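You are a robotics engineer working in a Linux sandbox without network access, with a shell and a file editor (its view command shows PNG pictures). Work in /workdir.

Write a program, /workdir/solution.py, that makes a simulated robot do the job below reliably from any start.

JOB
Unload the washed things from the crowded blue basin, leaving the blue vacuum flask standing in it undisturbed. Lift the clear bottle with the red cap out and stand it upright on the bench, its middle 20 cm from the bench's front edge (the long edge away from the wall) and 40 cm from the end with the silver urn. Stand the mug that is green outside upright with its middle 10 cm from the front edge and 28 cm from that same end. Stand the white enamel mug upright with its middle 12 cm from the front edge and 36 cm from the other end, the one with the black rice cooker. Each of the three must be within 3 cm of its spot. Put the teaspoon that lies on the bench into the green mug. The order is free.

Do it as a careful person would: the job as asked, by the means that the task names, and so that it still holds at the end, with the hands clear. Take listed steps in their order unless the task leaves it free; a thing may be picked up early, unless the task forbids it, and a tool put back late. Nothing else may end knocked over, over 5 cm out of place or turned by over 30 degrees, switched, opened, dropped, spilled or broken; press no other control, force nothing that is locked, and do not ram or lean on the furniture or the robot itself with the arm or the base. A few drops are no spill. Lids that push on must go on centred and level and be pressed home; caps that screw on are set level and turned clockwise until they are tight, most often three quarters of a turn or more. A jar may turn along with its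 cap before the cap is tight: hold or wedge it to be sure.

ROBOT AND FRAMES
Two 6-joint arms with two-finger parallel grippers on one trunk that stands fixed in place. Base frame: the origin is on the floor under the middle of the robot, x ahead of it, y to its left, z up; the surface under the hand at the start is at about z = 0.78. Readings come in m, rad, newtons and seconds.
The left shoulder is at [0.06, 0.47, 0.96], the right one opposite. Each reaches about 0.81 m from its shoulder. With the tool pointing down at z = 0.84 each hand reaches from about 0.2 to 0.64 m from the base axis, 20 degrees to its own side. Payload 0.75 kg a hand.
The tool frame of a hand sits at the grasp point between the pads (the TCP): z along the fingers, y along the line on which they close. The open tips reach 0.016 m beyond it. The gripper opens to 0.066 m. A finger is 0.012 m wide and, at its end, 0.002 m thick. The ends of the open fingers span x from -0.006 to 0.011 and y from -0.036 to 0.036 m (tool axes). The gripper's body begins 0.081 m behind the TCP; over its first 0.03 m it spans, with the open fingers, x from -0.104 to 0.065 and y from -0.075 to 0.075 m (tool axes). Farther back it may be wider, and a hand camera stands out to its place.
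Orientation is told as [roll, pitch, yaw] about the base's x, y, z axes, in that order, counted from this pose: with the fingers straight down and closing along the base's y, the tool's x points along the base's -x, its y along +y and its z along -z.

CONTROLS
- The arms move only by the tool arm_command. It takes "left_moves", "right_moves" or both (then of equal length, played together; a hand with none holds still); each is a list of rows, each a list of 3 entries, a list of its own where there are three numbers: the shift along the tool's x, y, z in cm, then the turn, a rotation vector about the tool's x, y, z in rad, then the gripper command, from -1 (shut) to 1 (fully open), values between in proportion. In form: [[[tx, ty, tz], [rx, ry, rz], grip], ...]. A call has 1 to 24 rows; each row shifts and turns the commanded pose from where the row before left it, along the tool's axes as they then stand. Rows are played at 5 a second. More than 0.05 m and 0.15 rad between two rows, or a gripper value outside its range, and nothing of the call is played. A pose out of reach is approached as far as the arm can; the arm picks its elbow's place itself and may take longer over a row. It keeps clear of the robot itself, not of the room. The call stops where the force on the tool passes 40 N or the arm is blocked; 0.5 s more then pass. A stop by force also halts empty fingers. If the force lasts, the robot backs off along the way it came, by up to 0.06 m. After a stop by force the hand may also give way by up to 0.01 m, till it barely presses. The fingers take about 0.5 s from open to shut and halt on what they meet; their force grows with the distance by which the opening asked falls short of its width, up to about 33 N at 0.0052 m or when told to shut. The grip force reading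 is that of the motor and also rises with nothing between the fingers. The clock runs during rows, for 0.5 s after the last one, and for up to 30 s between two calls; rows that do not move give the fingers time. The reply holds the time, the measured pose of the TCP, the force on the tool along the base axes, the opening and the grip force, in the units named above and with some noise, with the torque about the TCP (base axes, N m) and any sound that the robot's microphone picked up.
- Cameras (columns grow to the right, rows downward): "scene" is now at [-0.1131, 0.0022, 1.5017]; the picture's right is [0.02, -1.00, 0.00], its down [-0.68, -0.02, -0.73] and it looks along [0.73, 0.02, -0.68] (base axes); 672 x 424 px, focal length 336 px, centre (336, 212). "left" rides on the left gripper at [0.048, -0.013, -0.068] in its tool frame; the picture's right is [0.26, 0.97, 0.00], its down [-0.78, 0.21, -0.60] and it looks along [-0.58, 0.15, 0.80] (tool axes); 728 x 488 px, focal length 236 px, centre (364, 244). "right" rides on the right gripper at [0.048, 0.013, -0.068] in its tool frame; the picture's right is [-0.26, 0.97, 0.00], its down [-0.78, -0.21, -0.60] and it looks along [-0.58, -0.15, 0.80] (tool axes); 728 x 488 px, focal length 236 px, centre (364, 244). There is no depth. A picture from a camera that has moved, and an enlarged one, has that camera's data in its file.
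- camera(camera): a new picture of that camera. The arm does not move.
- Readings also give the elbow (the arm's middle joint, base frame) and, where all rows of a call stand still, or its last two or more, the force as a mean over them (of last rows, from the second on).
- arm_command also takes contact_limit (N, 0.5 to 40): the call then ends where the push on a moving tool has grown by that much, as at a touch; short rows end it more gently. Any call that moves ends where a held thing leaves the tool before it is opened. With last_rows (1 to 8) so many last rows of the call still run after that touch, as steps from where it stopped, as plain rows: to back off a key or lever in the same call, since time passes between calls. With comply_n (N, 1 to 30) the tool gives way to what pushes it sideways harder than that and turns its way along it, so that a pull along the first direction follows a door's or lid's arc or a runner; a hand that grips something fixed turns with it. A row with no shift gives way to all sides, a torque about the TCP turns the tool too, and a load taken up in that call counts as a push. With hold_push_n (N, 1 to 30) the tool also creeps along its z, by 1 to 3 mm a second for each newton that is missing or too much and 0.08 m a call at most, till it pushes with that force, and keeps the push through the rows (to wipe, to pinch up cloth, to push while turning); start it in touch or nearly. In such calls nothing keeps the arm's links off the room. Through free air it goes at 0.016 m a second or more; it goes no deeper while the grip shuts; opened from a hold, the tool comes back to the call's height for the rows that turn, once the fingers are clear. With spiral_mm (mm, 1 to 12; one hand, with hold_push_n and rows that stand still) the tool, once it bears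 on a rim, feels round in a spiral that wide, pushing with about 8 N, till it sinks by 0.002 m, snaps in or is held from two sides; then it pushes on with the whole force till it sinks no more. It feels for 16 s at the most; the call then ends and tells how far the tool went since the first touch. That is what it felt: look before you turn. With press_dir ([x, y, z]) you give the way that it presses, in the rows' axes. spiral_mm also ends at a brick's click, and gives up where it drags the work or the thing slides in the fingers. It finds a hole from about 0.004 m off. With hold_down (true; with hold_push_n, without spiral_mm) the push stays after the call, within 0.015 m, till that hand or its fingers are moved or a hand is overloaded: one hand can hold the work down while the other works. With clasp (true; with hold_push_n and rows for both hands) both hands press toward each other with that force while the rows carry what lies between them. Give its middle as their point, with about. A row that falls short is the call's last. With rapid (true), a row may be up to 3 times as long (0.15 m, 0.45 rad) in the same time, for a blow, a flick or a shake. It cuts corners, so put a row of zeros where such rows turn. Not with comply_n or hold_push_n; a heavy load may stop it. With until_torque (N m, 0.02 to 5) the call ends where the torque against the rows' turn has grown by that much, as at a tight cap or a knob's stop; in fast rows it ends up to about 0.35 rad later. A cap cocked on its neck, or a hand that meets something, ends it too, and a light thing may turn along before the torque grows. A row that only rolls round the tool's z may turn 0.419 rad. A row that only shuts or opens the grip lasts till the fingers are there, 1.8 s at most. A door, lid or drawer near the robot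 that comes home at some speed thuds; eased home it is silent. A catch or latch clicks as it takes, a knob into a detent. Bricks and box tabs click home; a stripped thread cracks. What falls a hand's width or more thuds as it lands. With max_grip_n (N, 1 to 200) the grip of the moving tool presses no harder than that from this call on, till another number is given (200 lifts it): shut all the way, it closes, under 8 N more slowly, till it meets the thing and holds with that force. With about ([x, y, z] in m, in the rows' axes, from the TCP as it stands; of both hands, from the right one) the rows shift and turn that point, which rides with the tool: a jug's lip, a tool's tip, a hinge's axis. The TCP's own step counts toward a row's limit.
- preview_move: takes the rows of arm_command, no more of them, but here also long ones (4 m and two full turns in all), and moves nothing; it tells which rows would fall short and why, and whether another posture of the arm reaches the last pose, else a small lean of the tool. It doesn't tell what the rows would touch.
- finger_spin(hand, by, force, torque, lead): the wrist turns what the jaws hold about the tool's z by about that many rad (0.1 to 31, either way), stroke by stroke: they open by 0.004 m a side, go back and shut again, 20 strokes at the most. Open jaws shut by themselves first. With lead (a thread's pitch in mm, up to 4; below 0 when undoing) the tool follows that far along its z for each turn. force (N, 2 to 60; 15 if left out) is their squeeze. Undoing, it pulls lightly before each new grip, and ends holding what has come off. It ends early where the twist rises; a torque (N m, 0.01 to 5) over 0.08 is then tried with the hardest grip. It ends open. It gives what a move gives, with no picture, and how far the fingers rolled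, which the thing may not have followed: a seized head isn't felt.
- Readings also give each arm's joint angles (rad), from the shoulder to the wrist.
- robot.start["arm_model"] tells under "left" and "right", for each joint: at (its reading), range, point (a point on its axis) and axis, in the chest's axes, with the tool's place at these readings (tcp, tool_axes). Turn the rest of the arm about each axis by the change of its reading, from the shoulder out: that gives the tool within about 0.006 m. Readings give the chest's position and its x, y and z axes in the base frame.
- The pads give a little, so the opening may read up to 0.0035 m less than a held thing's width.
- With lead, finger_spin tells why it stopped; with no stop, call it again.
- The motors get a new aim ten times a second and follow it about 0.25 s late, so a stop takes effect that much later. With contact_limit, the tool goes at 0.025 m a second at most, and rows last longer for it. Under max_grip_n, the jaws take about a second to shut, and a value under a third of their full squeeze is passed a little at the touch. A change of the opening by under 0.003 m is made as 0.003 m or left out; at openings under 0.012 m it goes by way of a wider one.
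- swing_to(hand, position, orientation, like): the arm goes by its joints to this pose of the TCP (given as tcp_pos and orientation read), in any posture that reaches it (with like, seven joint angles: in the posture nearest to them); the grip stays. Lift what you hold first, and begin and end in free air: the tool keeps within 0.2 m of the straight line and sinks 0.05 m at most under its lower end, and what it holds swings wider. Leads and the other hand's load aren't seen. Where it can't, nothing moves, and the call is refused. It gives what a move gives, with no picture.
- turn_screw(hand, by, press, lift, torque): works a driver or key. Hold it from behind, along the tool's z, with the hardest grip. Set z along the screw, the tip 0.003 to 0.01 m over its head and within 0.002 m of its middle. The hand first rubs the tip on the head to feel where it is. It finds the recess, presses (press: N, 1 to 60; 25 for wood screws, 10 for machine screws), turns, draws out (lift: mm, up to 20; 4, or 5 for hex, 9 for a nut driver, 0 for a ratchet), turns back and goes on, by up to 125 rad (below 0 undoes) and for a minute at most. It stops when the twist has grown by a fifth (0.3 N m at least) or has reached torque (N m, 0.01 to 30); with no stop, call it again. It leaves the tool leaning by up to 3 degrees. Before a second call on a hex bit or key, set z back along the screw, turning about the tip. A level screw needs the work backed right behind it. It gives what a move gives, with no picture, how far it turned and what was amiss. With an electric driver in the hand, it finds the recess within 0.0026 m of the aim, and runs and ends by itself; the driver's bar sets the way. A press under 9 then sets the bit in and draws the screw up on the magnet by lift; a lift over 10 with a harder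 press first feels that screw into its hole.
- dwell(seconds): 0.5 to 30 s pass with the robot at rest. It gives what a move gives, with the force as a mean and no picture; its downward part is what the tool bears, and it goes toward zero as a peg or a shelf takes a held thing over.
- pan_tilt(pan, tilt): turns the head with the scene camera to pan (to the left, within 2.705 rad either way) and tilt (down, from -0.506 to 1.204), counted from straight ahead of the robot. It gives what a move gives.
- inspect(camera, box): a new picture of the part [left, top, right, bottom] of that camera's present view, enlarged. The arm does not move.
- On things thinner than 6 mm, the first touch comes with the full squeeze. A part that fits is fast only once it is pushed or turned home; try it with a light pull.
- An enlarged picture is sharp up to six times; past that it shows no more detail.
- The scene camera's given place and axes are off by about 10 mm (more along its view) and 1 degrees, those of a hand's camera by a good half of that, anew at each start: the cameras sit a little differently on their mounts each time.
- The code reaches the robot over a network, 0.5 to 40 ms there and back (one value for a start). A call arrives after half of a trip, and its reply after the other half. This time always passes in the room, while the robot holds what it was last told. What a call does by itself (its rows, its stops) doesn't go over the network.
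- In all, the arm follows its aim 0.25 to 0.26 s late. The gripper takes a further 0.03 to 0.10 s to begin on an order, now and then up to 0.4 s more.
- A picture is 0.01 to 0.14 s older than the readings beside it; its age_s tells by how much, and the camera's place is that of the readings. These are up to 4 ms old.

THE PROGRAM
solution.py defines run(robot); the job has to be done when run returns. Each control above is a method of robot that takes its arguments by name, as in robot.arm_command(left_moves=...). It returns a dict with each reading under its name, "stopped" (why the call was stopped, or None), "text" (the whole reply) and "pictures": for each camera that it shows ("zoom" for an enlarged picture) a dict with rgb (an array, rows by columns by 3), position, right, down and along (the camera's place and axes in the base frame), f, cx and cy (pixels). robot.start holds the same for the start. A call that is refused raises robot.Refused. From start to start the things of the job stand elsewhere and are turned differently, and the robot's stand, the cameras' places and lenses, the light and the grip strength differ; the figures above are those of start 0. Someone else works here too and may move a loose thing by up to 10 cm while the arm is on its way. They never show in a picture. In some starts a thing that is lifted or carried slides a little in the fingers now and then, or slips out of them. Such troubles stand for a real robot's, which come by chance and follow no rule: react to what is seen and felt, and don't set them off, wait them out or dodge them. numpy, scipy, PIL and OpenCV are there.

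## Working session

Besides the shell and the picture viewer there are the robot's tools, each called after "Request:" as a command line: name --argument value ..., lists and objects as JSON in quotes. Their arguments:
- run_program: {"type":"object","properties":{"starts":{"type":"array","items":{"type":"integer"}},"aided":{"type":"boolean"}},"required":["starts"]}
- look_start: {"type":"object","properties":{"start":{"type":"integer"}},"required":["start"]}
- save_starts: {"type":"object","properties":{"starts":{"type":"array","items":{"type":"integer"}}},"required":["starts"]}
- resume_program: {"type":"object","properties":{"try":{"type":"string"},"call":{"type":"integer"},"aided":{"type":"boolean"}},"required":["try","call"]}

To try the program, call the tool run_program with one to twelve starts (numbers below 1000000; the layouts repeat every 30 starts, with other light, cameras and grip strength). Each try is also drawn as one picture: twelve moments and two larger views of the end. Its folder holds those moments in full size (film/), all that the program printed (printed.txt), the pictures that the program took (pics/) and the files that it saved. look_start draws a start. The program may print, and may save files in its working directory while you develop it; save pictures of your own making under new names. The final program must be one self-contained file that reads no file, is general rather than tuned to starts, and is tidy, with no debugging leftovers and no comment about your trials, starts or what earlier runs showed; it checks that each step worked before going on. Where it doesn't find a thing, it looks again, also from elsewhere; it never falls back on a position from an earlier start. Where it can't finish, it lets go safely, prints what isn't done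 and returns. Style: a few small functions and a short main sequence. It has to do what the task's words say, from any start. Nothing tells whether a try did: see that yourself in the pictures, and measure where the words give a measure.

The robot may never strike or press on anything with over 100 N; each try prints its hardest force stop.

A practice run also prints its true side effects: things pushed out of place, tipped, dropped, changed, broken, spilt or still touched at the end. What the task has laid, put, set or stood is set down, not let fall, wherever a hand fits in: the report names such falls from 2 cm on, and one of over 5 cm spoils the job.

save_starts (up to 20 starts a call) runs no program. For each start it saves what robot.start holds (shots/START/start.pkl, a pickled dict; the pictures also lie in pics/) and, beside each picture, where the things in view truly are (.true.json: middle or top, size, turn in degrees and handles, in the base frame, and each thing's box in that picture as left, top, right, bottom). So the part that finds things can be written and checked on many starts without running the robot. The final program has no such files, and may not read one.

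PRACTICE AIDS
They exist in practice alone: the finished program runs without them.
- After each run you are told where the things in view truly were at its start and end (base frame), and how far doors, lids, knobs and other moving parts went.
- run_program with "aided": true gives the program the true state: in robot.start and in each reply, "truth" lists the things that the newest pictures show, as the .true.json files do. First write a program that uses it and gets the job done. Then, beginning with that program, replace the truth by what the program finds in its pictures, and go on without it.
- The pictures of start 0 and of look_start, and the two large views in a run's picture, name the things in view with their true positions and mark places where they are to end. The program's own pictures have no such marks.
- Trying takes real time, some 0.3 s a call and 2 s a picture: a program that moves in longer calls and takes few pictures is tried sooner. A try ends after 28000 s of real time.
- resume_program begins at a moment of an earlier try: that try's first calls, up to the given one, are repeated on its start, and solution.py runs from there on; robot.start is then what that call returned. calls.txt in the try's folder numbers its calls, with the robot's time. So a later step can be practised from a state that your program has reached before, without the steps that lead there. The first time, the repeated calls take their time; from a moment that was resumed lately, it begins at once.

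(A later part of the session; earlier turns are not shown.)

```bash
cd /workdir; cat src/3_things.py; cat src/6_main.py | head -150
```

```text
# ---------------------------------------------------------------- the things of the job
#
# A thing's frame lies on what it stands on, with x toward a mug's handle or the spoon's bowl.
# find(view, near, half) looks within half of the point near, track(view, pose) from close by around a
# known pose. Both give (score, pose); 1 is a sure find, and under least_find or least_track it is none.
# columns are upright cylinders (x, radius, top) that cover it, shape is points on its outside, and
# middles are the points that have to lie near its spot.
# opening is that of the fingers before the grip, held_width the range it has while the thing is held.
# standoffs are the stops on the way to a grip, lift is the first on the way back: each tells how far
# above the grip it lies, and how far back along the fingers.

Grips = namedtuple("Grips", "before after cost")  # tool poses in the thing's frame, open and shut


class Bottle:
    name, height, mass = "bottle", 0.21, 0.5
    least_find, least_track = 0.5, 0.4
    columns = [(0, 0.031, 0.165), (0, 0.017, 0.21)]
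    shape = np.concatenate([ring(0.031, z, 10) for z in (0, 0.05, 0.1, 0.15)])
    cap = np.concatenate([ring(0.0152, 0.1925), ring(0.0152, 0.21)])
    middles = np.zeros((1, 3))
    opening, held_width = WIDE_OPEN, (0.02, 0.036)
    standoffs, lift = ((0, 0.07), (0, 0.035), (0, 0)), (0.03, 0)

    def find(self, view, near, half, close=False):
        ways = fan(np.linspace(0, 2 * np.pi, 24, endpoint=False))
        best = 0, shift(near)

        def foot(p):
            return p if close else np.append(p[:2], near[2])

        for pixels in blobs(view.red, 80)[:6]:
            guess = view.on_level(pixels.mean(0), near[2] + 0.2) - 0.2 * UP
            place, error = fit_outline(view, lambda p: [foot(p) + self.cap], near if close else guess, [(pixels, ways)])
            hull = cv2.convexHull(np.float32(view.project(foot(place) + self.cap)))
            score = min(len(pixels) / (cv2.contourArea(hull) + 1), 1) - 8 * error / len(pixels) ** 0.5
            if np.abs(foot(place) - near).max() < half and score > best[0]:
                best = score, shift(foot(place))
        return best

    def track(self, view, pose):
        return self.find(view, pose[:3, 3], 0.04, close=True)

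    def grips(self):
        yaw, tilt = np.radians(grid(range(0, 360, 10), range(40, 71, 5))).T
        tool = shift(0.2 * UP) @ pointing(yaw, tilt) @ shift(0.005 * UP)
        return Grips(tool, tool, 0.02 * np.abs(tilt - np.radians(55)))


class Mug:
    mass = 0.2
    least_find, least_track = 0.48, 0.42
    opening, held_width = 0.036, (0.0008, 0.014)
    standoffs, lift = ((0.04, 0.045), (0.035, 0.005)), (0.025, 0)

    def __init__(self, name, colour, radius, height, handle, mouth):
        self.name, self.colour, self.radius, self.height, self.mouth = name, colour, radius, height, mouth
        self.columns = [(0, radius, height), (radius + handle / 2, handle / 2, height - 0.005)]
        bow = fan(np.linspace(-1.2, 1.4, 14)) * [handle - 0.005, 0.27 * height] + [radius, 0.6 * height]
        self.handle = np.insert(bow, 1, 0, axis=1)
        self.shape = np.concatenate([ring(radius, z, 12) for z in (0, height / 2, height)] + [self.handle[::3]])
        self.middles = grid((0, handle / 2), (0,), (0,))  # without and with the handle

    def find(self, view, near, half):
        guesses = [rim for rim in self.circles(view, near + self.height * UP, half) if self.colours_fit(view, rim)]
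        score, rim = best_of(self.fit_rim(view, guess, close=False) for guess in guesses[:5])
        foot = rim - self.height * UP
        return score, shift(foot) @ turn("z", self.handle_yaw(view, foot))

    def track(self, view, pose):
        guess = pose[:3, 3] + self.height * UP
        score, rim = best_of(self.fit_rim(view, disc, close=True) for rise in (-0.007, 0, 0.007)
                             for disc in self.circles(view, guess + rise * UP, 0.03)[:3])
        return score, shift(rim - guess) @ pose

    def circles(self, view, middle, half, step=0.002):
        """The likeliest places for the mouth: it is ringed by edges, most of all by ones that darken outward."""
        points = patch(middle, half + self.mouth, step)
        slope = np.stack(np.gradient(gaussian_filter(view.sample(view.light, points), 1)), -1) @ [1, 1j]
        slope /= np.abs(slope) + 0.06
        inward = patch(0, self.mouth + 2 * step, step) @ [-1, -1j, 0] / self.mouth
        band = np.exp(-((np.abs(inward) - 1) * self.mouth / step) ** 2)
        score = sum(correlate(slope ** power, band * inward ** power, "same").real for power in (1, 2))
        peaks = score == cv2.dilate(score, np.ones((15, 15)))
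        return points[peaks][np.argsort(-score[peaks])]

    def fit_rim(self, view, guess, close):
        """The share of the mouth's edge that shows, and its centre; from close by also its height and slant."""
        spokes, radii = ring(1, 0, 72), self.mouth + np.linspace(-0.007, 0.007, 57)
        freedom = np.array([1, 1, 0.02, 0.1, 0.1] if close else [1, 1, 1e-4, 1e-3, 1e-3])

        def rim(p):
            return shift(guess + p[:3]) @ turn([p[3], p[4], 0])

        def misfit(p):
            local = carry(inv(rim(p)), np.vstack([view.origin, edge]))
            eye, rays = local[0], local[1:] - local[0]
            return np.append((length(eye - rays * eye[2] / rays[:, 2:]) - self.mouth) / 0.0005, p / freedom)

        place = np.zeros(5)
        for width in (0.006, 0.003):
            points = carry(rim(place), spokes[:, None] * radii[:, None])
            fall = -gaussian_filter1d(view.sample(view.light, points), 2, axis=1, order=1)
            fall *= np.exp(-((radii - self.mouth) / width) ** 2)
            edge = points[np.arange(len(spokes)), fall.argmax(1)][fall.max(1) > 0.025]
            fit = least_squares(misfit, place, loss="cauchy", x_scale=np.minimum(freedom, 0.01), max_nfev=20)
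            place = fit.x
        return np.sum(np.abs(fit.fun[:-5]) < 2.4) / len(spokes), guess + place[:3]

    def colours_fit(self, view, rim):
        """Whether there is a plain inside under this rim, and a green wall just if there should be."""
        wall = np.concatenate([ring(self.radius, -depth) for depth in (0.006, 0.012, 0.02)])
        green = view.sample(view.green, rim + wall[wall[:, :2] @ (view.origin - rim)[:2] > 0]).mean() > 0.08
        plain = view.sample(view.green | view.blue, rim + ring(0.7 * self.radius, 0)).mean() < 0.3
        return plain and green == (self.colour == "green")

    def handle_yaw(self, view, foot):
        """Where the handle's colour shows; the parts that the cup would hide count half."""
        yaws = np.radians(np.arange(0, 360, 4))
        points = foot + carry(turn("z", yaws), self.handle)
        cup = view.silhouette(foot + np.concatenate([ring(self.radius + 0.002, z) for z in (0, self.height)]))
        score = view.sample(np.where(cup, 0.3, getattr(view, self.colour)), points).mean(1)
        return yaws[gaussian_filter1d(score, 1.5, mode="wrap").argmax()]

    def grips(self):
        """Pinches of the wall, away from the handle. Shut fingers bring the wall in line with them."""
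        angles = grid(np.arange(30, 331, 7.5), range(-48, 49, 6), range(-14, 15, 7), (0, 180), (8, 14))
        (around, tilt, lean, roll), depth = np.radians(angles[:, :4]).T, angles[:, 4] / 1000
        wall = turn("z", around) @ shift([self.radius - 0.002, 0, self.height] - depth[:, None] * UP)
        cost = 0.03 * tilt ** 2 + 0.1 * lean ** 2 + 0.014 - depth
        return Grips(wall @ pointing(np.pi / 2, tilt, lean, roll), wall @ pointing(np.pi / 2, tilt, 0, roll), cost)


class Spoon:
    name, height, mass = "teaspoon", 0.014, 0.02
    least_find, least_track = 0.6, 0.35
    columns = [(x, 0.016, 0.014) for x in np.linspace(-0.056, 0.056, 5)]
    shape = grid(np.linspace(-0.07, 0.07, 8), (-0.008, 0.008), (0.007,))
    opening, held_width = 0.03, (0.0008, 0.014)
    standoffs, lift = ((0.01, 0.08), (0.005, 0.035)), (0.005, 0.03)

    def find(self, view, near, half):
        _, rough = self.match(view, near, half, 0.002, np.radians(np.arange(0, 360, 6)))
        return self.match(view, rough[:3, 3], 0.008, 0.001, yaw_of(rough) + np.radians(np.arange(-6, 7, 1.5)))

    def track(self, view, pose):
        """A slanting view tells little of the place along the handle, so small shifts that way are left out."""
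        score, seen = self.match(view, pose[:3, 3], 0.015, 0.001, yaw_of(pose) + np.radians(np.arange(-12, 13, 1.5)))
        parts = carry(pose, grid((-0.05, -0.01, 0.035, 0.06), (-0.007, 0.007), (0.007,)))
        shown = np.mean(view.covers(parts) * (parts[:, 0] > 0) * view.sample(~view.taken, parts))
        return score / max(shown, 0.5), seen @ shift([np.clip((inv(seen) @ pose)[0, 3], -0.012, 0.012), 0, 0])

    def stands_in(self, view, mug):
        """Whether the handle shows, as a thin streak, where it would lean on the mug's rim."""
        around = cv2.medianBlur(np.uint8(np.clip(view.rgb[..., 0], 1, 255)), 15)
        streaks = cv2.dilate(np.uint8(np.abs(view.light - np.log(np.float32(around))) > 0.22), np.ones((2, 2)))
        streaks[cv2.dilate(np.uint8(view.green), np.ones((5, 5))) > 0] = 0
        ways = mug @ turn("z", np.radians(np.arange(0, 360, 2))) @ shift([0.033, 0, GREEN_MUG.height])
        leans = ways[:, None] @ turn("y", np.radians([14, 19, 24, 29]))
        handles = carry(leans.reshape(-1, 4, 4), np.linspace(-0.02 * UP, 0.036 * UP, 25))
        return np.mean(view.sample(streaks, handles) * view.covers(handles), 1).max() > 0.7

    def match(self, view, near, half, step, yaws):
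        """Lay the spoon's outline over what differs from the wood around it."""
        points = patch(near + 0.007 * UP, half + 0.09, step)
        odd = self.unlike_wood(view, points, step)
        inside = np.abs(points - near)[..., :2].max(2) <= half + 1e-6
        best = -1, shift(near)
        for yaw in yaws:
            score = np.where(inside, cv2.filter2D(odd, -1, self.stencil(yaw, step)), -1)
            if score.max() > best[0]:
                best = score.max(), shift(points.reshape(-1, 3)[score.argmax()] - 0.007 * UP) @ turn("z", yaw)
        return best

    @staticmethod
    def unlike_wood(view, points, step):
        """From 0 to 1, how each point of a patch stands out from the bench around it; a hidden one tells nothing."""
        narrow, broad, wide = (int(half / step) * 2 + 1 for half in (0.003, 0.011, 0.03))
        other = view.sample(view.taken | view.blue | view.white | view.green | (view.grey < 0.3), points)
        other = cv2.morphologyEx(np.uint8(other > 0.1), cv2.MORPH_OPEN, np.ones((broad, broad)))
        shown = ((other == 0) & (points[..., 0] > 0) & view.covers(points))[..., None]
        image, blur = view.sample(view.rgb, points), (0.01 / step, 0.01 / step, 0)
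        filled = np.where(shown, image, gaussian_filter(image * shown, blur) / gaussian_filter(shown + 1e-9, blur))
        wood = cv2.medianBlur(np.uint8(np.clip(filled * 0.8, 1, 255)), wide) / 0.8
        odd = np.float32(np.clip((np.abs(np.log(filled.clip(1) / wood)).max(2) - 0.08) / 0.2, 0, 1))
        return np.where(shown[..., 0], cv2.morphologyEx(odd, cv2.MORPH_CLOSE, np.ones((narrow, narrow))), 0.3)

    @staticmethod
    def stencil(yaw, step):
        x, y, _ = np.moveaxis(carry(turn("z", -yaw), patch(0, 0.084, step)), -1, 0)
        bowl = (np.hypot((x - 0.047) / 0.023, y / 0.0145) - 1) * 0.0145
        handle = np.maximum(np.abs(y) - np.interp(x, (-0.06, 0.02), (0.0045, 0.0025)), np.abs(x + 0.022) - 0.048)
        outline = np.minimum(bowl, handle)
        parts = [(bowl < 0, 0.55), (handle < 0, 0.55), ((outline > 0.002) & (outline < 0.009), -1.1)]
        return sum(weight * part / part.sum() for part, weight in parts)

    def grips(self):
        """Pinches of the handle's edges. Leaning fingers meet above the bench, so they need the raised neck."""
        choices = np.concatenate([grid((x,), (0,), (0.009,), range(-56, 57, 7), range(-lean, lean + 1, 7), (0, 180))
                                  for x, lean in ((-0.058, 0), (-0.044, 0), (-0.03, 7), (-0.015, 14), (0.01, 49))])
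        tilt, lean, roll = np.radians(choices[:, 3:]).T
        tool = shift(choices[:, :3]) @ pointing(0, tilt, lean, roll)
        return Grips(tool, tool, 0.01 * (tilt ** 2 + tilt ** 6) + 0.08 * lean ** 2 + 0.02 * (choices[:, 0] < -0.05))


BASIN_WALL = np.concatenate([basin_ring(0.05 + z / 6, z) for z in np.linspace(0, BASIN_HEIGHT, 11)])
BOTTLE, SPOON = Bottle(), Spoon()
GREEN_MUG = Mug("green mug", "green", radius=0.039, height=0.095, handle=0.038, mouth=0.0386)
ENAMEL_MUG = Mug("enamel mug", "white", radius=0.043, height=0.08, handle=0.032, mouth=0.0413)


# ---------------------------------------------------------------- the job

SPOTS = {BOTTLE: np.array([0.20, BENCH_LENGTH / 2 - 0.40, 0]),
         GREEN_MUG: np.array([0.10, BENCH_LENGTH / 2 - 0.28, 0]),
         ENAMEL_MUG: np.array([0.12, 0.36 - BENCH_LENGTH / 2, 0])}
ORDER = BOTTLE, GREEN_MUG, ENAMEL_MUG, SPOON
NEIGHBOURS = BOTTLE, GREEN_MUG  # their spots are where the spoon may lie
NEAR_ENOUGH = 0.021  # the 3 cm that are allowed, less what the camera may be off by
AWKWARD = 0.045  # a move that costs more is worth a stopover
SPOON_STOPS = SPOTS[GREEN_MUG] + [(-0.015, -0.14, 0), (-0.015, 0.16, 0)]
BASIN_STOPS = np.array([(-0.03, 0.06, BASIN_FLOOR), (-0.055, 0.08, BASIN_FLOOR)])
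AREAS = (np.array([0.17, 0.36, 0]), 0.25), (np.array([0.18, 0, 0]), 0.19), (np.array([0.17, -0.3, 0]), 0.19)
GAZES = dict(pan=-0.05, tilt=0.85), dict(pan=0.02, tilt=0.8), dict(pan=-0.1, tilt=0.9)
YAWS = turn("z", np.radians(np.arange(0, 360, 15)))
ONTO_BENCH, INTO_MUG = 0.04, 0.12  # how far a thing comes straight down at its place


class Job:
    """What is known of the scene, and the steps that act on it."""

    def __init__(self, robot):
        self.robot, self.arms = robot, [Arm(robot, hand) for hand in SIDE]
        self.things, self.last_seen, self.failures = {}, {}, Counter()
        self.grips = {thing: thing.grips() for thing in ORDER}
        self.spoon_put_in = self.spoon_in_mug = False
        self.gazes = cycle(GAZES)

    def prepare(self):
        """Raise the hands out of the view, calibrate the cameras, find the bench and what is on it."""
        for arm in self.arms:
            arm.anchor()
            start, rest = arm.joints(np.array([arm.tool(), arm.rest()]))
            way = make_interp_spline([0, 0.2, 1], [start, start - [0, 0.25, 0, 0, 0, 0], rest], k=1)
            arm.follow(arm.links(way(np.linspace(0, 1, 100)))[1])
            arm.calibrate_hand()
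        self.robot.pan_tilt(**next(self.gazes))
        picture = self.robot.camera(camera="scene")["pictures"]["scene"]
        bench, frame = fit_bench(self.robot, picture)
        self.scene = View(picture, beige_of(picture), frame)
        for arm in self.arms:
            arm.bench = bench
        self.survey()

    def calibrate(self):
        """Tie the arms' readings to the scene camera by the bottle, which all the cameras see."""
        bottle, sights = self.pose(BOTTLE)[:3, 3], []
        for arm in self.arms:
            try:
                sights.append(sight_cap(arm, self.room(), bottle))
            finally:
                self.survey()
            if length(self.pose(BOTTLE)[:3, 3] - bottle) > 0.002:
                raise Trouble("the bottle has moved")
        fit_arms(self.arms, sights, bottle)

    def zoom(self, middle, half):
        return enlarged(self.robot, self.scene, middle + np.concatenate([ring(half + 0.03, 0), ring(half * 0.6, 0.26)]))

    def park(self):
        for arm in self.arms:
            if length(steps(arm.tool(), arm.rest())[:3]) > 0.06:
                travel(arm, self.room(), arm.rest())

    def survey(self):
        """Take the hands out of the view and find everything anew."""
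        self.park()
        views = [self.zoom(*area) for area in AREAS]
        self.basin = find_basin(views[1])
        self.flask = find_flask(views[1], self.basin)
        self.things, self.spoon_in_mug = {}, False
        for thing in ORDER:
            self.spot(thing, views, AREAS)
        self.search()
        self.park()

    def search(self):
        """Look for what is missing with the hand cameras: from above each area, then all round where it last was."""
        for middle, half in AREAS:
            arm = self.arms[int(middle[1] < 0)]
            self.look_from(arm, overhead(arm, middle), (middle, half))
        for middle in [self.last_seen[thing] for thing in self.missing() if thing in self.last_seen]:
            arm = self.arms[int(middle[1] < 0)]
            for tool in lookouts(arm, self.room(), middle, 0.13):
                self.look_from(arm, tool, (middle, 0.13))

    def look_from(self, arm, tool, area):
        if self.missing():
            travel(arm, self.room(), tool)
            view = arm.look()
            for thing in self.missing():
                self.spot(thing, [view], [area])

    def missing(self):
        return [thing for thing in self.left_to_do() if thing not in self.things]

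    def spot(self, thing, views, areas):
        """Note where the best of these views shows a thing."""
        if thing is SPOON and self.spoon_put_in and GREEN_MUG in self.things:
            self.spoon_in_mug = SPOON.stands_in(views[0], self.things[GREEN_MUG])
        if self.done(thing):
            return
        score, pose, view = best_of((*thing.find(self.room().masked(view), *area), view)
                                    for view, area in zip(views, areas))
        if score < thing.least_find:
            return
        if outside(*np.abs(inv(self.basin) @ pose)[:2, 3] - BASIN_CORE) < 0.046:
            sight = view.origin - pose[:3, 3] - thing.height * UP
            pose = shift(sight * BASIN_FLOOR / sight[2]) @ pose
        self.things[thing], self.last_seen[thing] = pose, pose[:3, 3] * [1, 1, 0]

    def pose(self, thing):
        if thing not in self.things:
            raise Trouble(f"the {thing.name} is not in sight")
        return self.things[thing]

    def room(self, without=None, things=None):
        return Room(self.basin, self.flask, all_but(without, things or self.things))

    def done(self, thing):
        if thing is SPOON:
            return self.spoon_in_mug
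        return thing in self.things and off_spot(thing, self.things[thing]) < NEAR_ENOUGH

    def plan(self, thing, pose, things):
        """The best move that brings a thing from pose to where it belongs, among these things."""
        room = self.room(thing, things)
        if thing is SPOON:
            leans = shift([0.004, 0, 0.013]) @ turn("y", np.radians([76, 86])) @ shift([-0.07, 0, -0.005])
            places, costs, drop = things[GREEN_MUG] @ (YAWS[:, None] @ leans).reshape(-1, 4, 4), np.zeros(1), INTO_MUG
        else:
            aside = np.concatenate([np.zeros((1, 3)), ring(0.007, 0, 8)])
            places = shift(SPOTS[thing] + aside)[:, None] @ YAWS @ shift(-thing.middles.mean(0))
            off = off_spot(thing, places)
            costs = 1.5 * (off - off.min()) + room.place_costs(thing, places)
            if thing is GREEN_MUG and SPOON in things:  # the handle had better point away from the spoon
                costs += 0.008 * (1 + YAWS[:, :3, 0] @ unit(things[SPOON][:3, 3] - SPOTS[thing]))
            places, costs, drop = places[costs.argmin(0), range(len(YAWS))], costs.min(0), ONTO_BENCH
        return best_move(self.arms, room, thing, self.grips[thing], pose, places, costs, drop)

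    def stopover(self, thing, things):
        """A move to a free place from which the thing can be taken on well, once the others stand as given."""
        room, pose = self.room(thing, things), self.things[thing]
        if thing is SPOON:
            spots = SPOON_STOPS
        else:
            spots = carry(self.basin, BASIN_STOPS * [1, np.sign(SPOTS[thing][1]), 1])
        places = (shift(spots)[:, None] @ YAWS[::3]).reshape(-1, 4, 4)
        costs = room.place_costs(thing, places) + [self.plan(thing, place, things).cost for place in places]
        return best_move(self.arms, self.room(thing), thing, self.grips[thing], pose, places, costs, ONTO_BENCH)
```

```bash
cd /workdir; sed -n 150,320p src/6_main.py; cat dev/wrap.py; cat dev/dg.sh
```

```text
    def boxes_spoon_in(self, vessel):
        """Whether the spoon would be far easier to take with this vessel out of the way."""
        now, then = (min(pick_costs(arm, self.room(SPOON, things), SPOON, self.grips[SPOON], self.pose(SPOON)).min()
                         for arm in self.arms) for things in (self.things, all_but(vessel, self.things)))
        return now > then + 1.5 * AWKWARD

    def room_for_spoon(self, thing):
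        """A move that lays the spoon aside before the vessels box it in, or takes away one that does, if need be."""
        if thing is SPOON:
            for vessel in filter(self.boxes_spoon_in, NEIGHBOURS):
                return self.stopover(vessel, self.things)
        elif thing in NEIGHBOURS and SPOON in self.things and self.failures[SPOON] < 6:
            later = self.things | {vessel: shift(SPOTS[vessel]) @ turn("z", np.pi / 2)
                                   for vessel in NEIGHBOURS if not self.done(vessel)}
            direct = self.plan(SPOON, self.things[SPOON], later)
            if direct.cost > AWKWARD and (move := self.stopover(SPOON, later)).cost < direct.cost:
                return move
        return NO_MOVE

    def next_move(self, thing):
        """The next move toward bringing a thing to its place."""
        move = self.room_for_spoon(thing)
        if move is NO_MOVE:
            move = self.plan(thing, self.pose(thing), self.things)
            if move.cost > 2 * AWKWARD:
                move = min(move, self.stopover(thing, self.things), key=lambda each: each.cost)
        if move is NO_MOVE:
            raise Trouble(f"no hand can take the {thing.name}")
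        return move

    def approach(self, move):
        """Close in on the thing by stages, and at each one see where it is now; gives the tool's pose for the grip."""
        arm, thing, pose = move.arm, move.thing, self.things[move.thing]
        hover = stops(thing, pose @ move.before)[0]
        arm.grip(opening_for(move))
        travel(arm, self.room(), hover)
        for stage in range(len(thing.standoffs)):
            arm.go(stops(thing, pose @ move.before)[stage], within=0.006 if stage == 0 else 0.003)
            score, pose = thing.track(self.room(thing).masked(arm.look()), pose)
            moved = length((pose - self.things[thing])[:2, 3]) > 0.01 + 0.004 * self.failures[thing]
            if score < thing.least_track or moved:
                arm.go(hover, within=0.012)
                raise Trouble(f"the {arm.hand} hand does not see the {thing.name} where it was")
        return pose @ move.before

    def pick_up(self, move, grip):
        arm, thing = move.arm, move.thing
        if thing is SPOON:
            arm.go(backed(grip, 0.008, 0))
            arm.touch_down(0.022)
            arm.go(backed(arm.tool(), 0.001, 0), within=0.0007)
        else:
            arm.go(grip)
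        arm.grip(0)
        arm.check_hold(thing)
        if arm.burden(arm.joints(grip), thing.mass) > 0.008:
            arm.go(drawn_in(arm, self.room(thing), *cargo(move)), pace=0.008, within=0.012)
        arm.go(backed(arm.tool(), *thing.lift), within=0.01)
        if (arm.tool() - grip)[2, 3] < 0.01:
            raise Trouble(f"the {arm.hand} arm does not get the {thing.name} up")

    def put_down(self, move):
        arm, thing, put = move.arm, move.thing, move.place @ move.after
        above = backed(put, move.drop, 0)
        arm.follow(route(arm, self.room(thing), above, *cargo(move)), pace=0.025)
        arm.go(above, within=0.005)
        arm.check_hold(thing)
        if move.drop == INTO_MUG:
            self.check_mug_unmoved()
            arm.go(put)
            self.spoon_put_in = True
        else:
            arm.go(backed(put, 0.012, 0))
            arm.touch_down(0.045)
            if thing is SPOON:  # the fingertips have to be off the bench to open
                arm.go(backed(arm.tool(), 0.006, 0), within=0.002)
        self.things[thing] = move.place

    def check_mug_unmoved(self):
        """The hand hides much of the green mug, but no green may show beside where it stood."""
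        mug = self.things[GREEN_MUG]
        view = self.zoom(mug[:3, 3], 0.1)
        there = view.silhouette(carry(mug, GREEN_MUG.shape * [1.2, 1.2, 1]))
        if np.sum(view.green & ~there) > 0.05 * np.sum(there):
            raise Trouble("the green mug has moved")

    def carry_out(self, move):
        """Make a move. What can't be brought to its place is set back."""
        arm, thing = move.arm, move.thing
        back = move._replace(place=self.things[thing], drop=ONTO_BENCH)
        tries = 3 * [move] + 2 * [back] if attempt(self.pick_up, move, self.approach(move)) else []
        made = next((each for each in tries if arm.holds(thing) and attempt(self.put_down, each)), None)
        if made is None and arm.holds(thing):
            attempt(arm.touch_down, 0.3)
        attempt(arm.grip, opening_for(move))
        for stop in stops(thing, arm.tool())[1::-1]:
            arm.go(stop, within=0.012)
        if made is not move:
            raise Trouble(f"the {thing.name} did not get to its place")

    def left_to_do(self):
        return [thing for thing in ORDER if not self.done(thing)]

    def step(self):
        """Work on the first thing that is left; one that keeps failing lets the others go first."""
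        things = [thing for thing in self.left_to_do() if thing is not SPOON or self.done(GREEN_MUG)]
        move = NO_MOVE._replace(thing=min(things, key=lambda thing: self.failures[thing] // 3))
        try:
            move = self.next_move(move.thing)
            self.carry_out(move)
        except Trouble:
            self.note_failure(move)
            raise

    def note_failure(self, move):
        """With each failure, grips like the one that was tried get dearer."""
        self.failures[move.thing] += 1
        if move.arm:
            before, _, cost = self.grips[move.thing]
            unlike = length(steps(move.before, before) / np.repeat([0.02, 0.4], 3))
            cost += 0.004 * self.failures[move.thing] ** 2 * np.exp(-unlike ** 2)


def all_but(thing, things):
    return {other: pose for other, pose in things.items() if other is not thing}


def off_spot(thing, poses):
    return length(carry(poses, thing.middles) - SPOTS[thing]).max(-1)


def opening_for(move):
    """Fingers that lean far open less, or they would meet above a thing that lies low."""
    return min(move.thing.opening, move.thing.height / max(abs(move.before[2, 1]), 0.01))


def cargo(move):
    """The fingers' opening, the thing's shape in the tool frame and its mass, while it is carried."""
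    return move.thing.held_width[1], carry(inv(move.after), move.thing.shape), move.thing.mass


def attempt(action, *arguments, times=1):
    """Tells whether an action went through, at one of so many tries."""
    for _ in range(times):
        try:
            action(*arguments)
            return True
        except Trouble as trouble:
            print(trouble)
    return False


def run(robot):
    job = Job(robot)
    if attempt(job.prepare, times=len(GAZES)):
        attempt(job.calibrate, times=3)
        for _ in range(20):
            if job.left_to_do():
                attempt(job.step)
            if attempt(job.survey, times=2) and not job.left_to_do():
                return
    print("Not done:", ", ".join(thing.name for thing in job.left_to_do()))


# ================================================================ development only
import pickle, time, traceback
np.set_printoptions(precision=3, suppress=True, linewidth=200, legacy='1.25')
import builtins, re
_LOGF = open('log.txt', 'w', buffering=1)
def print(*a, quiet=False):
    s = ' '.join(map(str, a))
    if not quiet: builtins.print(s[:160])
    _LOGF.write(re.sub(r' +', ' ', s.replace('array(', '')).replace('[ ', '[').replace(' ]', ']').replace(' ,', ',').replace(',', '').replace('(', '').replace(')', '') + '\n')
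TN = {'water bottle': BOTTLE, 'mug': GREEN_MUG, 'enamel mug': ENAMEL_MUG, 'teaspoon': SPOON}
FINDS = []
TRUTH, VIEWS, STATE = {}, [], {'n': 0, 't': 0}


def _true(thing):
    t = TRUTH.get(next(k for k, v in TN.items() if v is thing))
    if t is None or 'urn tap lever' not in TRUTH: return None
    c = np.array(t['centre']); a = np.radians(t['yaw']); c[2] = t['foot_top_z'][0]
    if 'mug' in t['name']: c = c - np.array([np.cos(a), np.sin(a), 0]) * (t['size'][0] - t['size'][1]) / 2
    l = TRUTH['urn tap lever']['centre']
    return (c - [l[0] - 0.295, l[1] - 0.45, 0.78]).round(3), t['yaw'], t['tilt']


def _p(T): return None if T is None else (T[:3, 3].round(3), round(np.degrees(np.arctan2(T[1, 0], T[0, 0]))))


class Spy:
    def __init__(s, robot): s.r = robot; s.start = robot.start; s.Refused = robot.Refused
    def __getattr__(s, name):
        def call(**kw):
            r = getattr(s.r, name)(**kw); STATE['n'] += 1; STATE['t'] = r.get('t', STATE['t'])
            for t in r.get('truth') or []: TRUTH[t['name']] = t
            if r.get('pictures'): STATE['pic'] = list(r['pictures'].values())[0]
            if name in ('arm_command', 'swing_to'):
                extra = [l for l in r['text'].split('\n') if not l.startswith(('left_', 'right_', 'chest', 'stops so', 'head', 't:', 'left joints', 'right joints'))]
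                if extra: print('   #%d' % STATE['n'], name, extra, r['left_joint angles'], r['right_joint angles'], quiet=True)
            return r
        return call


def _wrap(owner, name, after):
    f = getattr(owner, name) if not isinstance(owner, dict) else owner[name]
    def g(*a, **k):
        t0 = time.process_time(); r = f(*a, **k); after(r, time.process_time() - t0, *a, **k); return r
    owner.__setitem__(name, g) if isinstance(owner, dict) else setattr(owner, name, g)


def _log(*a): print('#%d' % STATE['n'], *a, quiet=True)
def _view(r, dt, s, picture, beige=1.0, frame=np.eye(4)):
    s.index = len(VIEWS)
    VIEWS.append((STATE['n'], {**picture, 'rgb': cv2.imencode('.jpg', picture['rgb'], [cv2.IMWRITE_JPEG_QUALITY, 98, cv2.IMWRITE_JPEG_SAMPLING_FACTOR, cv2.IMWRITE_JPEG_SAMPLING_FACTOR_444])[1]}, beige, frame, dict(TRUTH), [(a.tool(), a.opening) for a in STATE.get('arms', [])]))
_wrap(View, '__init__', _view)
_wrap(Job, '__init__', lambda r, dt, s, robot: STATE.update(arms=s.arms))
def _find(r, dt, s, view, near, half, close=False):
    FINDS.append(('close' if close else 'find', view.index, s.name, near, half))
    if not close and r[0] > 0.35: _log('  v%d' % view.index, 'find', s.name, round(r[0], 2), _p(r[1]), 'true', _true(s))
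def _track(r, dt, s, view, pose):
    FINDS.append(('track', view.index, s.name, pose, None))
    _log('  v%d' % view.index, 'CLOSE', s.name, round(r[0], 2), _p(r[1]), 'true', _true(s))
for _c in (Bottle, Mug, Spoon): _wrap(_c, 'find', _find); _wrap(_c, 'track', _track)
_wrap(globals(), 'least_squares', lambda r, dt, *a, **k: len(r.x) == 21 and _log('CAL n', (len(r.fun) - 21) // 3, 'res %.2f max %.1f' % (np.abs(r.fun).mean(), np.abs(r.fun).max()), np.degrees(r.x[3:]).round(1), r.x[:3]))
def _m(m):
    if m.arm is None: return 'NO_MOVE'
    return '%s %s cost %.3f grip %s z%s y%s place %s' % (m.thing.name, m.arm.hand, m.cost, m.before[:3, 3].round(3), m.before[:3, 2].round(2), m.before[:3, 1].round(2), _p(m.place))
_wrap(Job, 'next_move', lambda r, dt, s, t: _log('MOVE', _m(r), 'cpu %.1f' % dt))
_wrap(globals(), 'route', lambda r, dt, arm, room, b, opening, load=NO_LOAD, mass=0: _log('  route M %.2f gap %.3f strain %.2f top %.2f cpu %.1f' % (1.08 + 0.04 * np.log(arm.burden(arm.joints(r), mass).max() / 0.03), room.arm_gaps(arm, arm.joints(r), opening, load).min(), strain(arm.joints(r)).max(), r[:, 2, 3].max(), dt)))
_wrap(Arm, 'go', lambda r, dt, s, goal, **k: _log('   go', goal[:3, 3], 'err', (steps(goal, s.tool()) * [1000, 1000, 1000, 57, 57, 57]).round(1), 'op', s.reply[s.hand + '_opening']))
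_wrap(Arm, 'touch_down', lambda r, dt, s, *a, **k: _log('   touch', r, s.tool()[:3, 3], s.reply[s.hand + '_wrist_force']))
_td = Arm.touch_down
def _td2(s, *a, **k):
    STATE['td'] = []; r = _td(s, *a, **k); _log('   steps', STATE.pop('td')); return r
Arm.touch_down = _td2
_wrap(Arm, 'play', lambda r, dt, s, c: STATE.get('td', []).append('%.1f/%.0f' % (s.tool()[2, 3] * 1000, s.reply[s.hand + '_wrist_force'][2])))
_wrap(Arm, 'grip', lambda r, dt, s, o: _log('   grip', o, s.reply[s.hand + '_opening'], s.reply[s.hand + '_wrist_force']))
_wrap(Spoon, 'stands_in', lambda r, dt, *a: _log('  stands_in', r))
_wrap(Job, 'put_down', lambda r, dt, s, m: _log('PUT', m.thing.name))
_run = run


def run(robot):
    try: _run(Spy(robot))
    except Exception: print(traceback.format_exc(), quiet=True); raise
    finally:
        _log('END cpu %.0f t %.0f' % (time.process_time(), STATE['t'])); pickle.dump(VIEWS, open('views.pkl', 'wb')); pickle.dump(FINDS, open('finds.pkl', 'wb'))
#!/bin/sh
# digest of a log
for r in "$@"; do echo "== $r"; grep -vE " find | go | route |CAL| touch |grip 0\.|CLOSE bottle" /workdir/runs/$r/log.txt | sed 's/ cpu.*//; s/teaspoon/sp/; s/ mug//' | cut -c1-${W:-150}; done
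```

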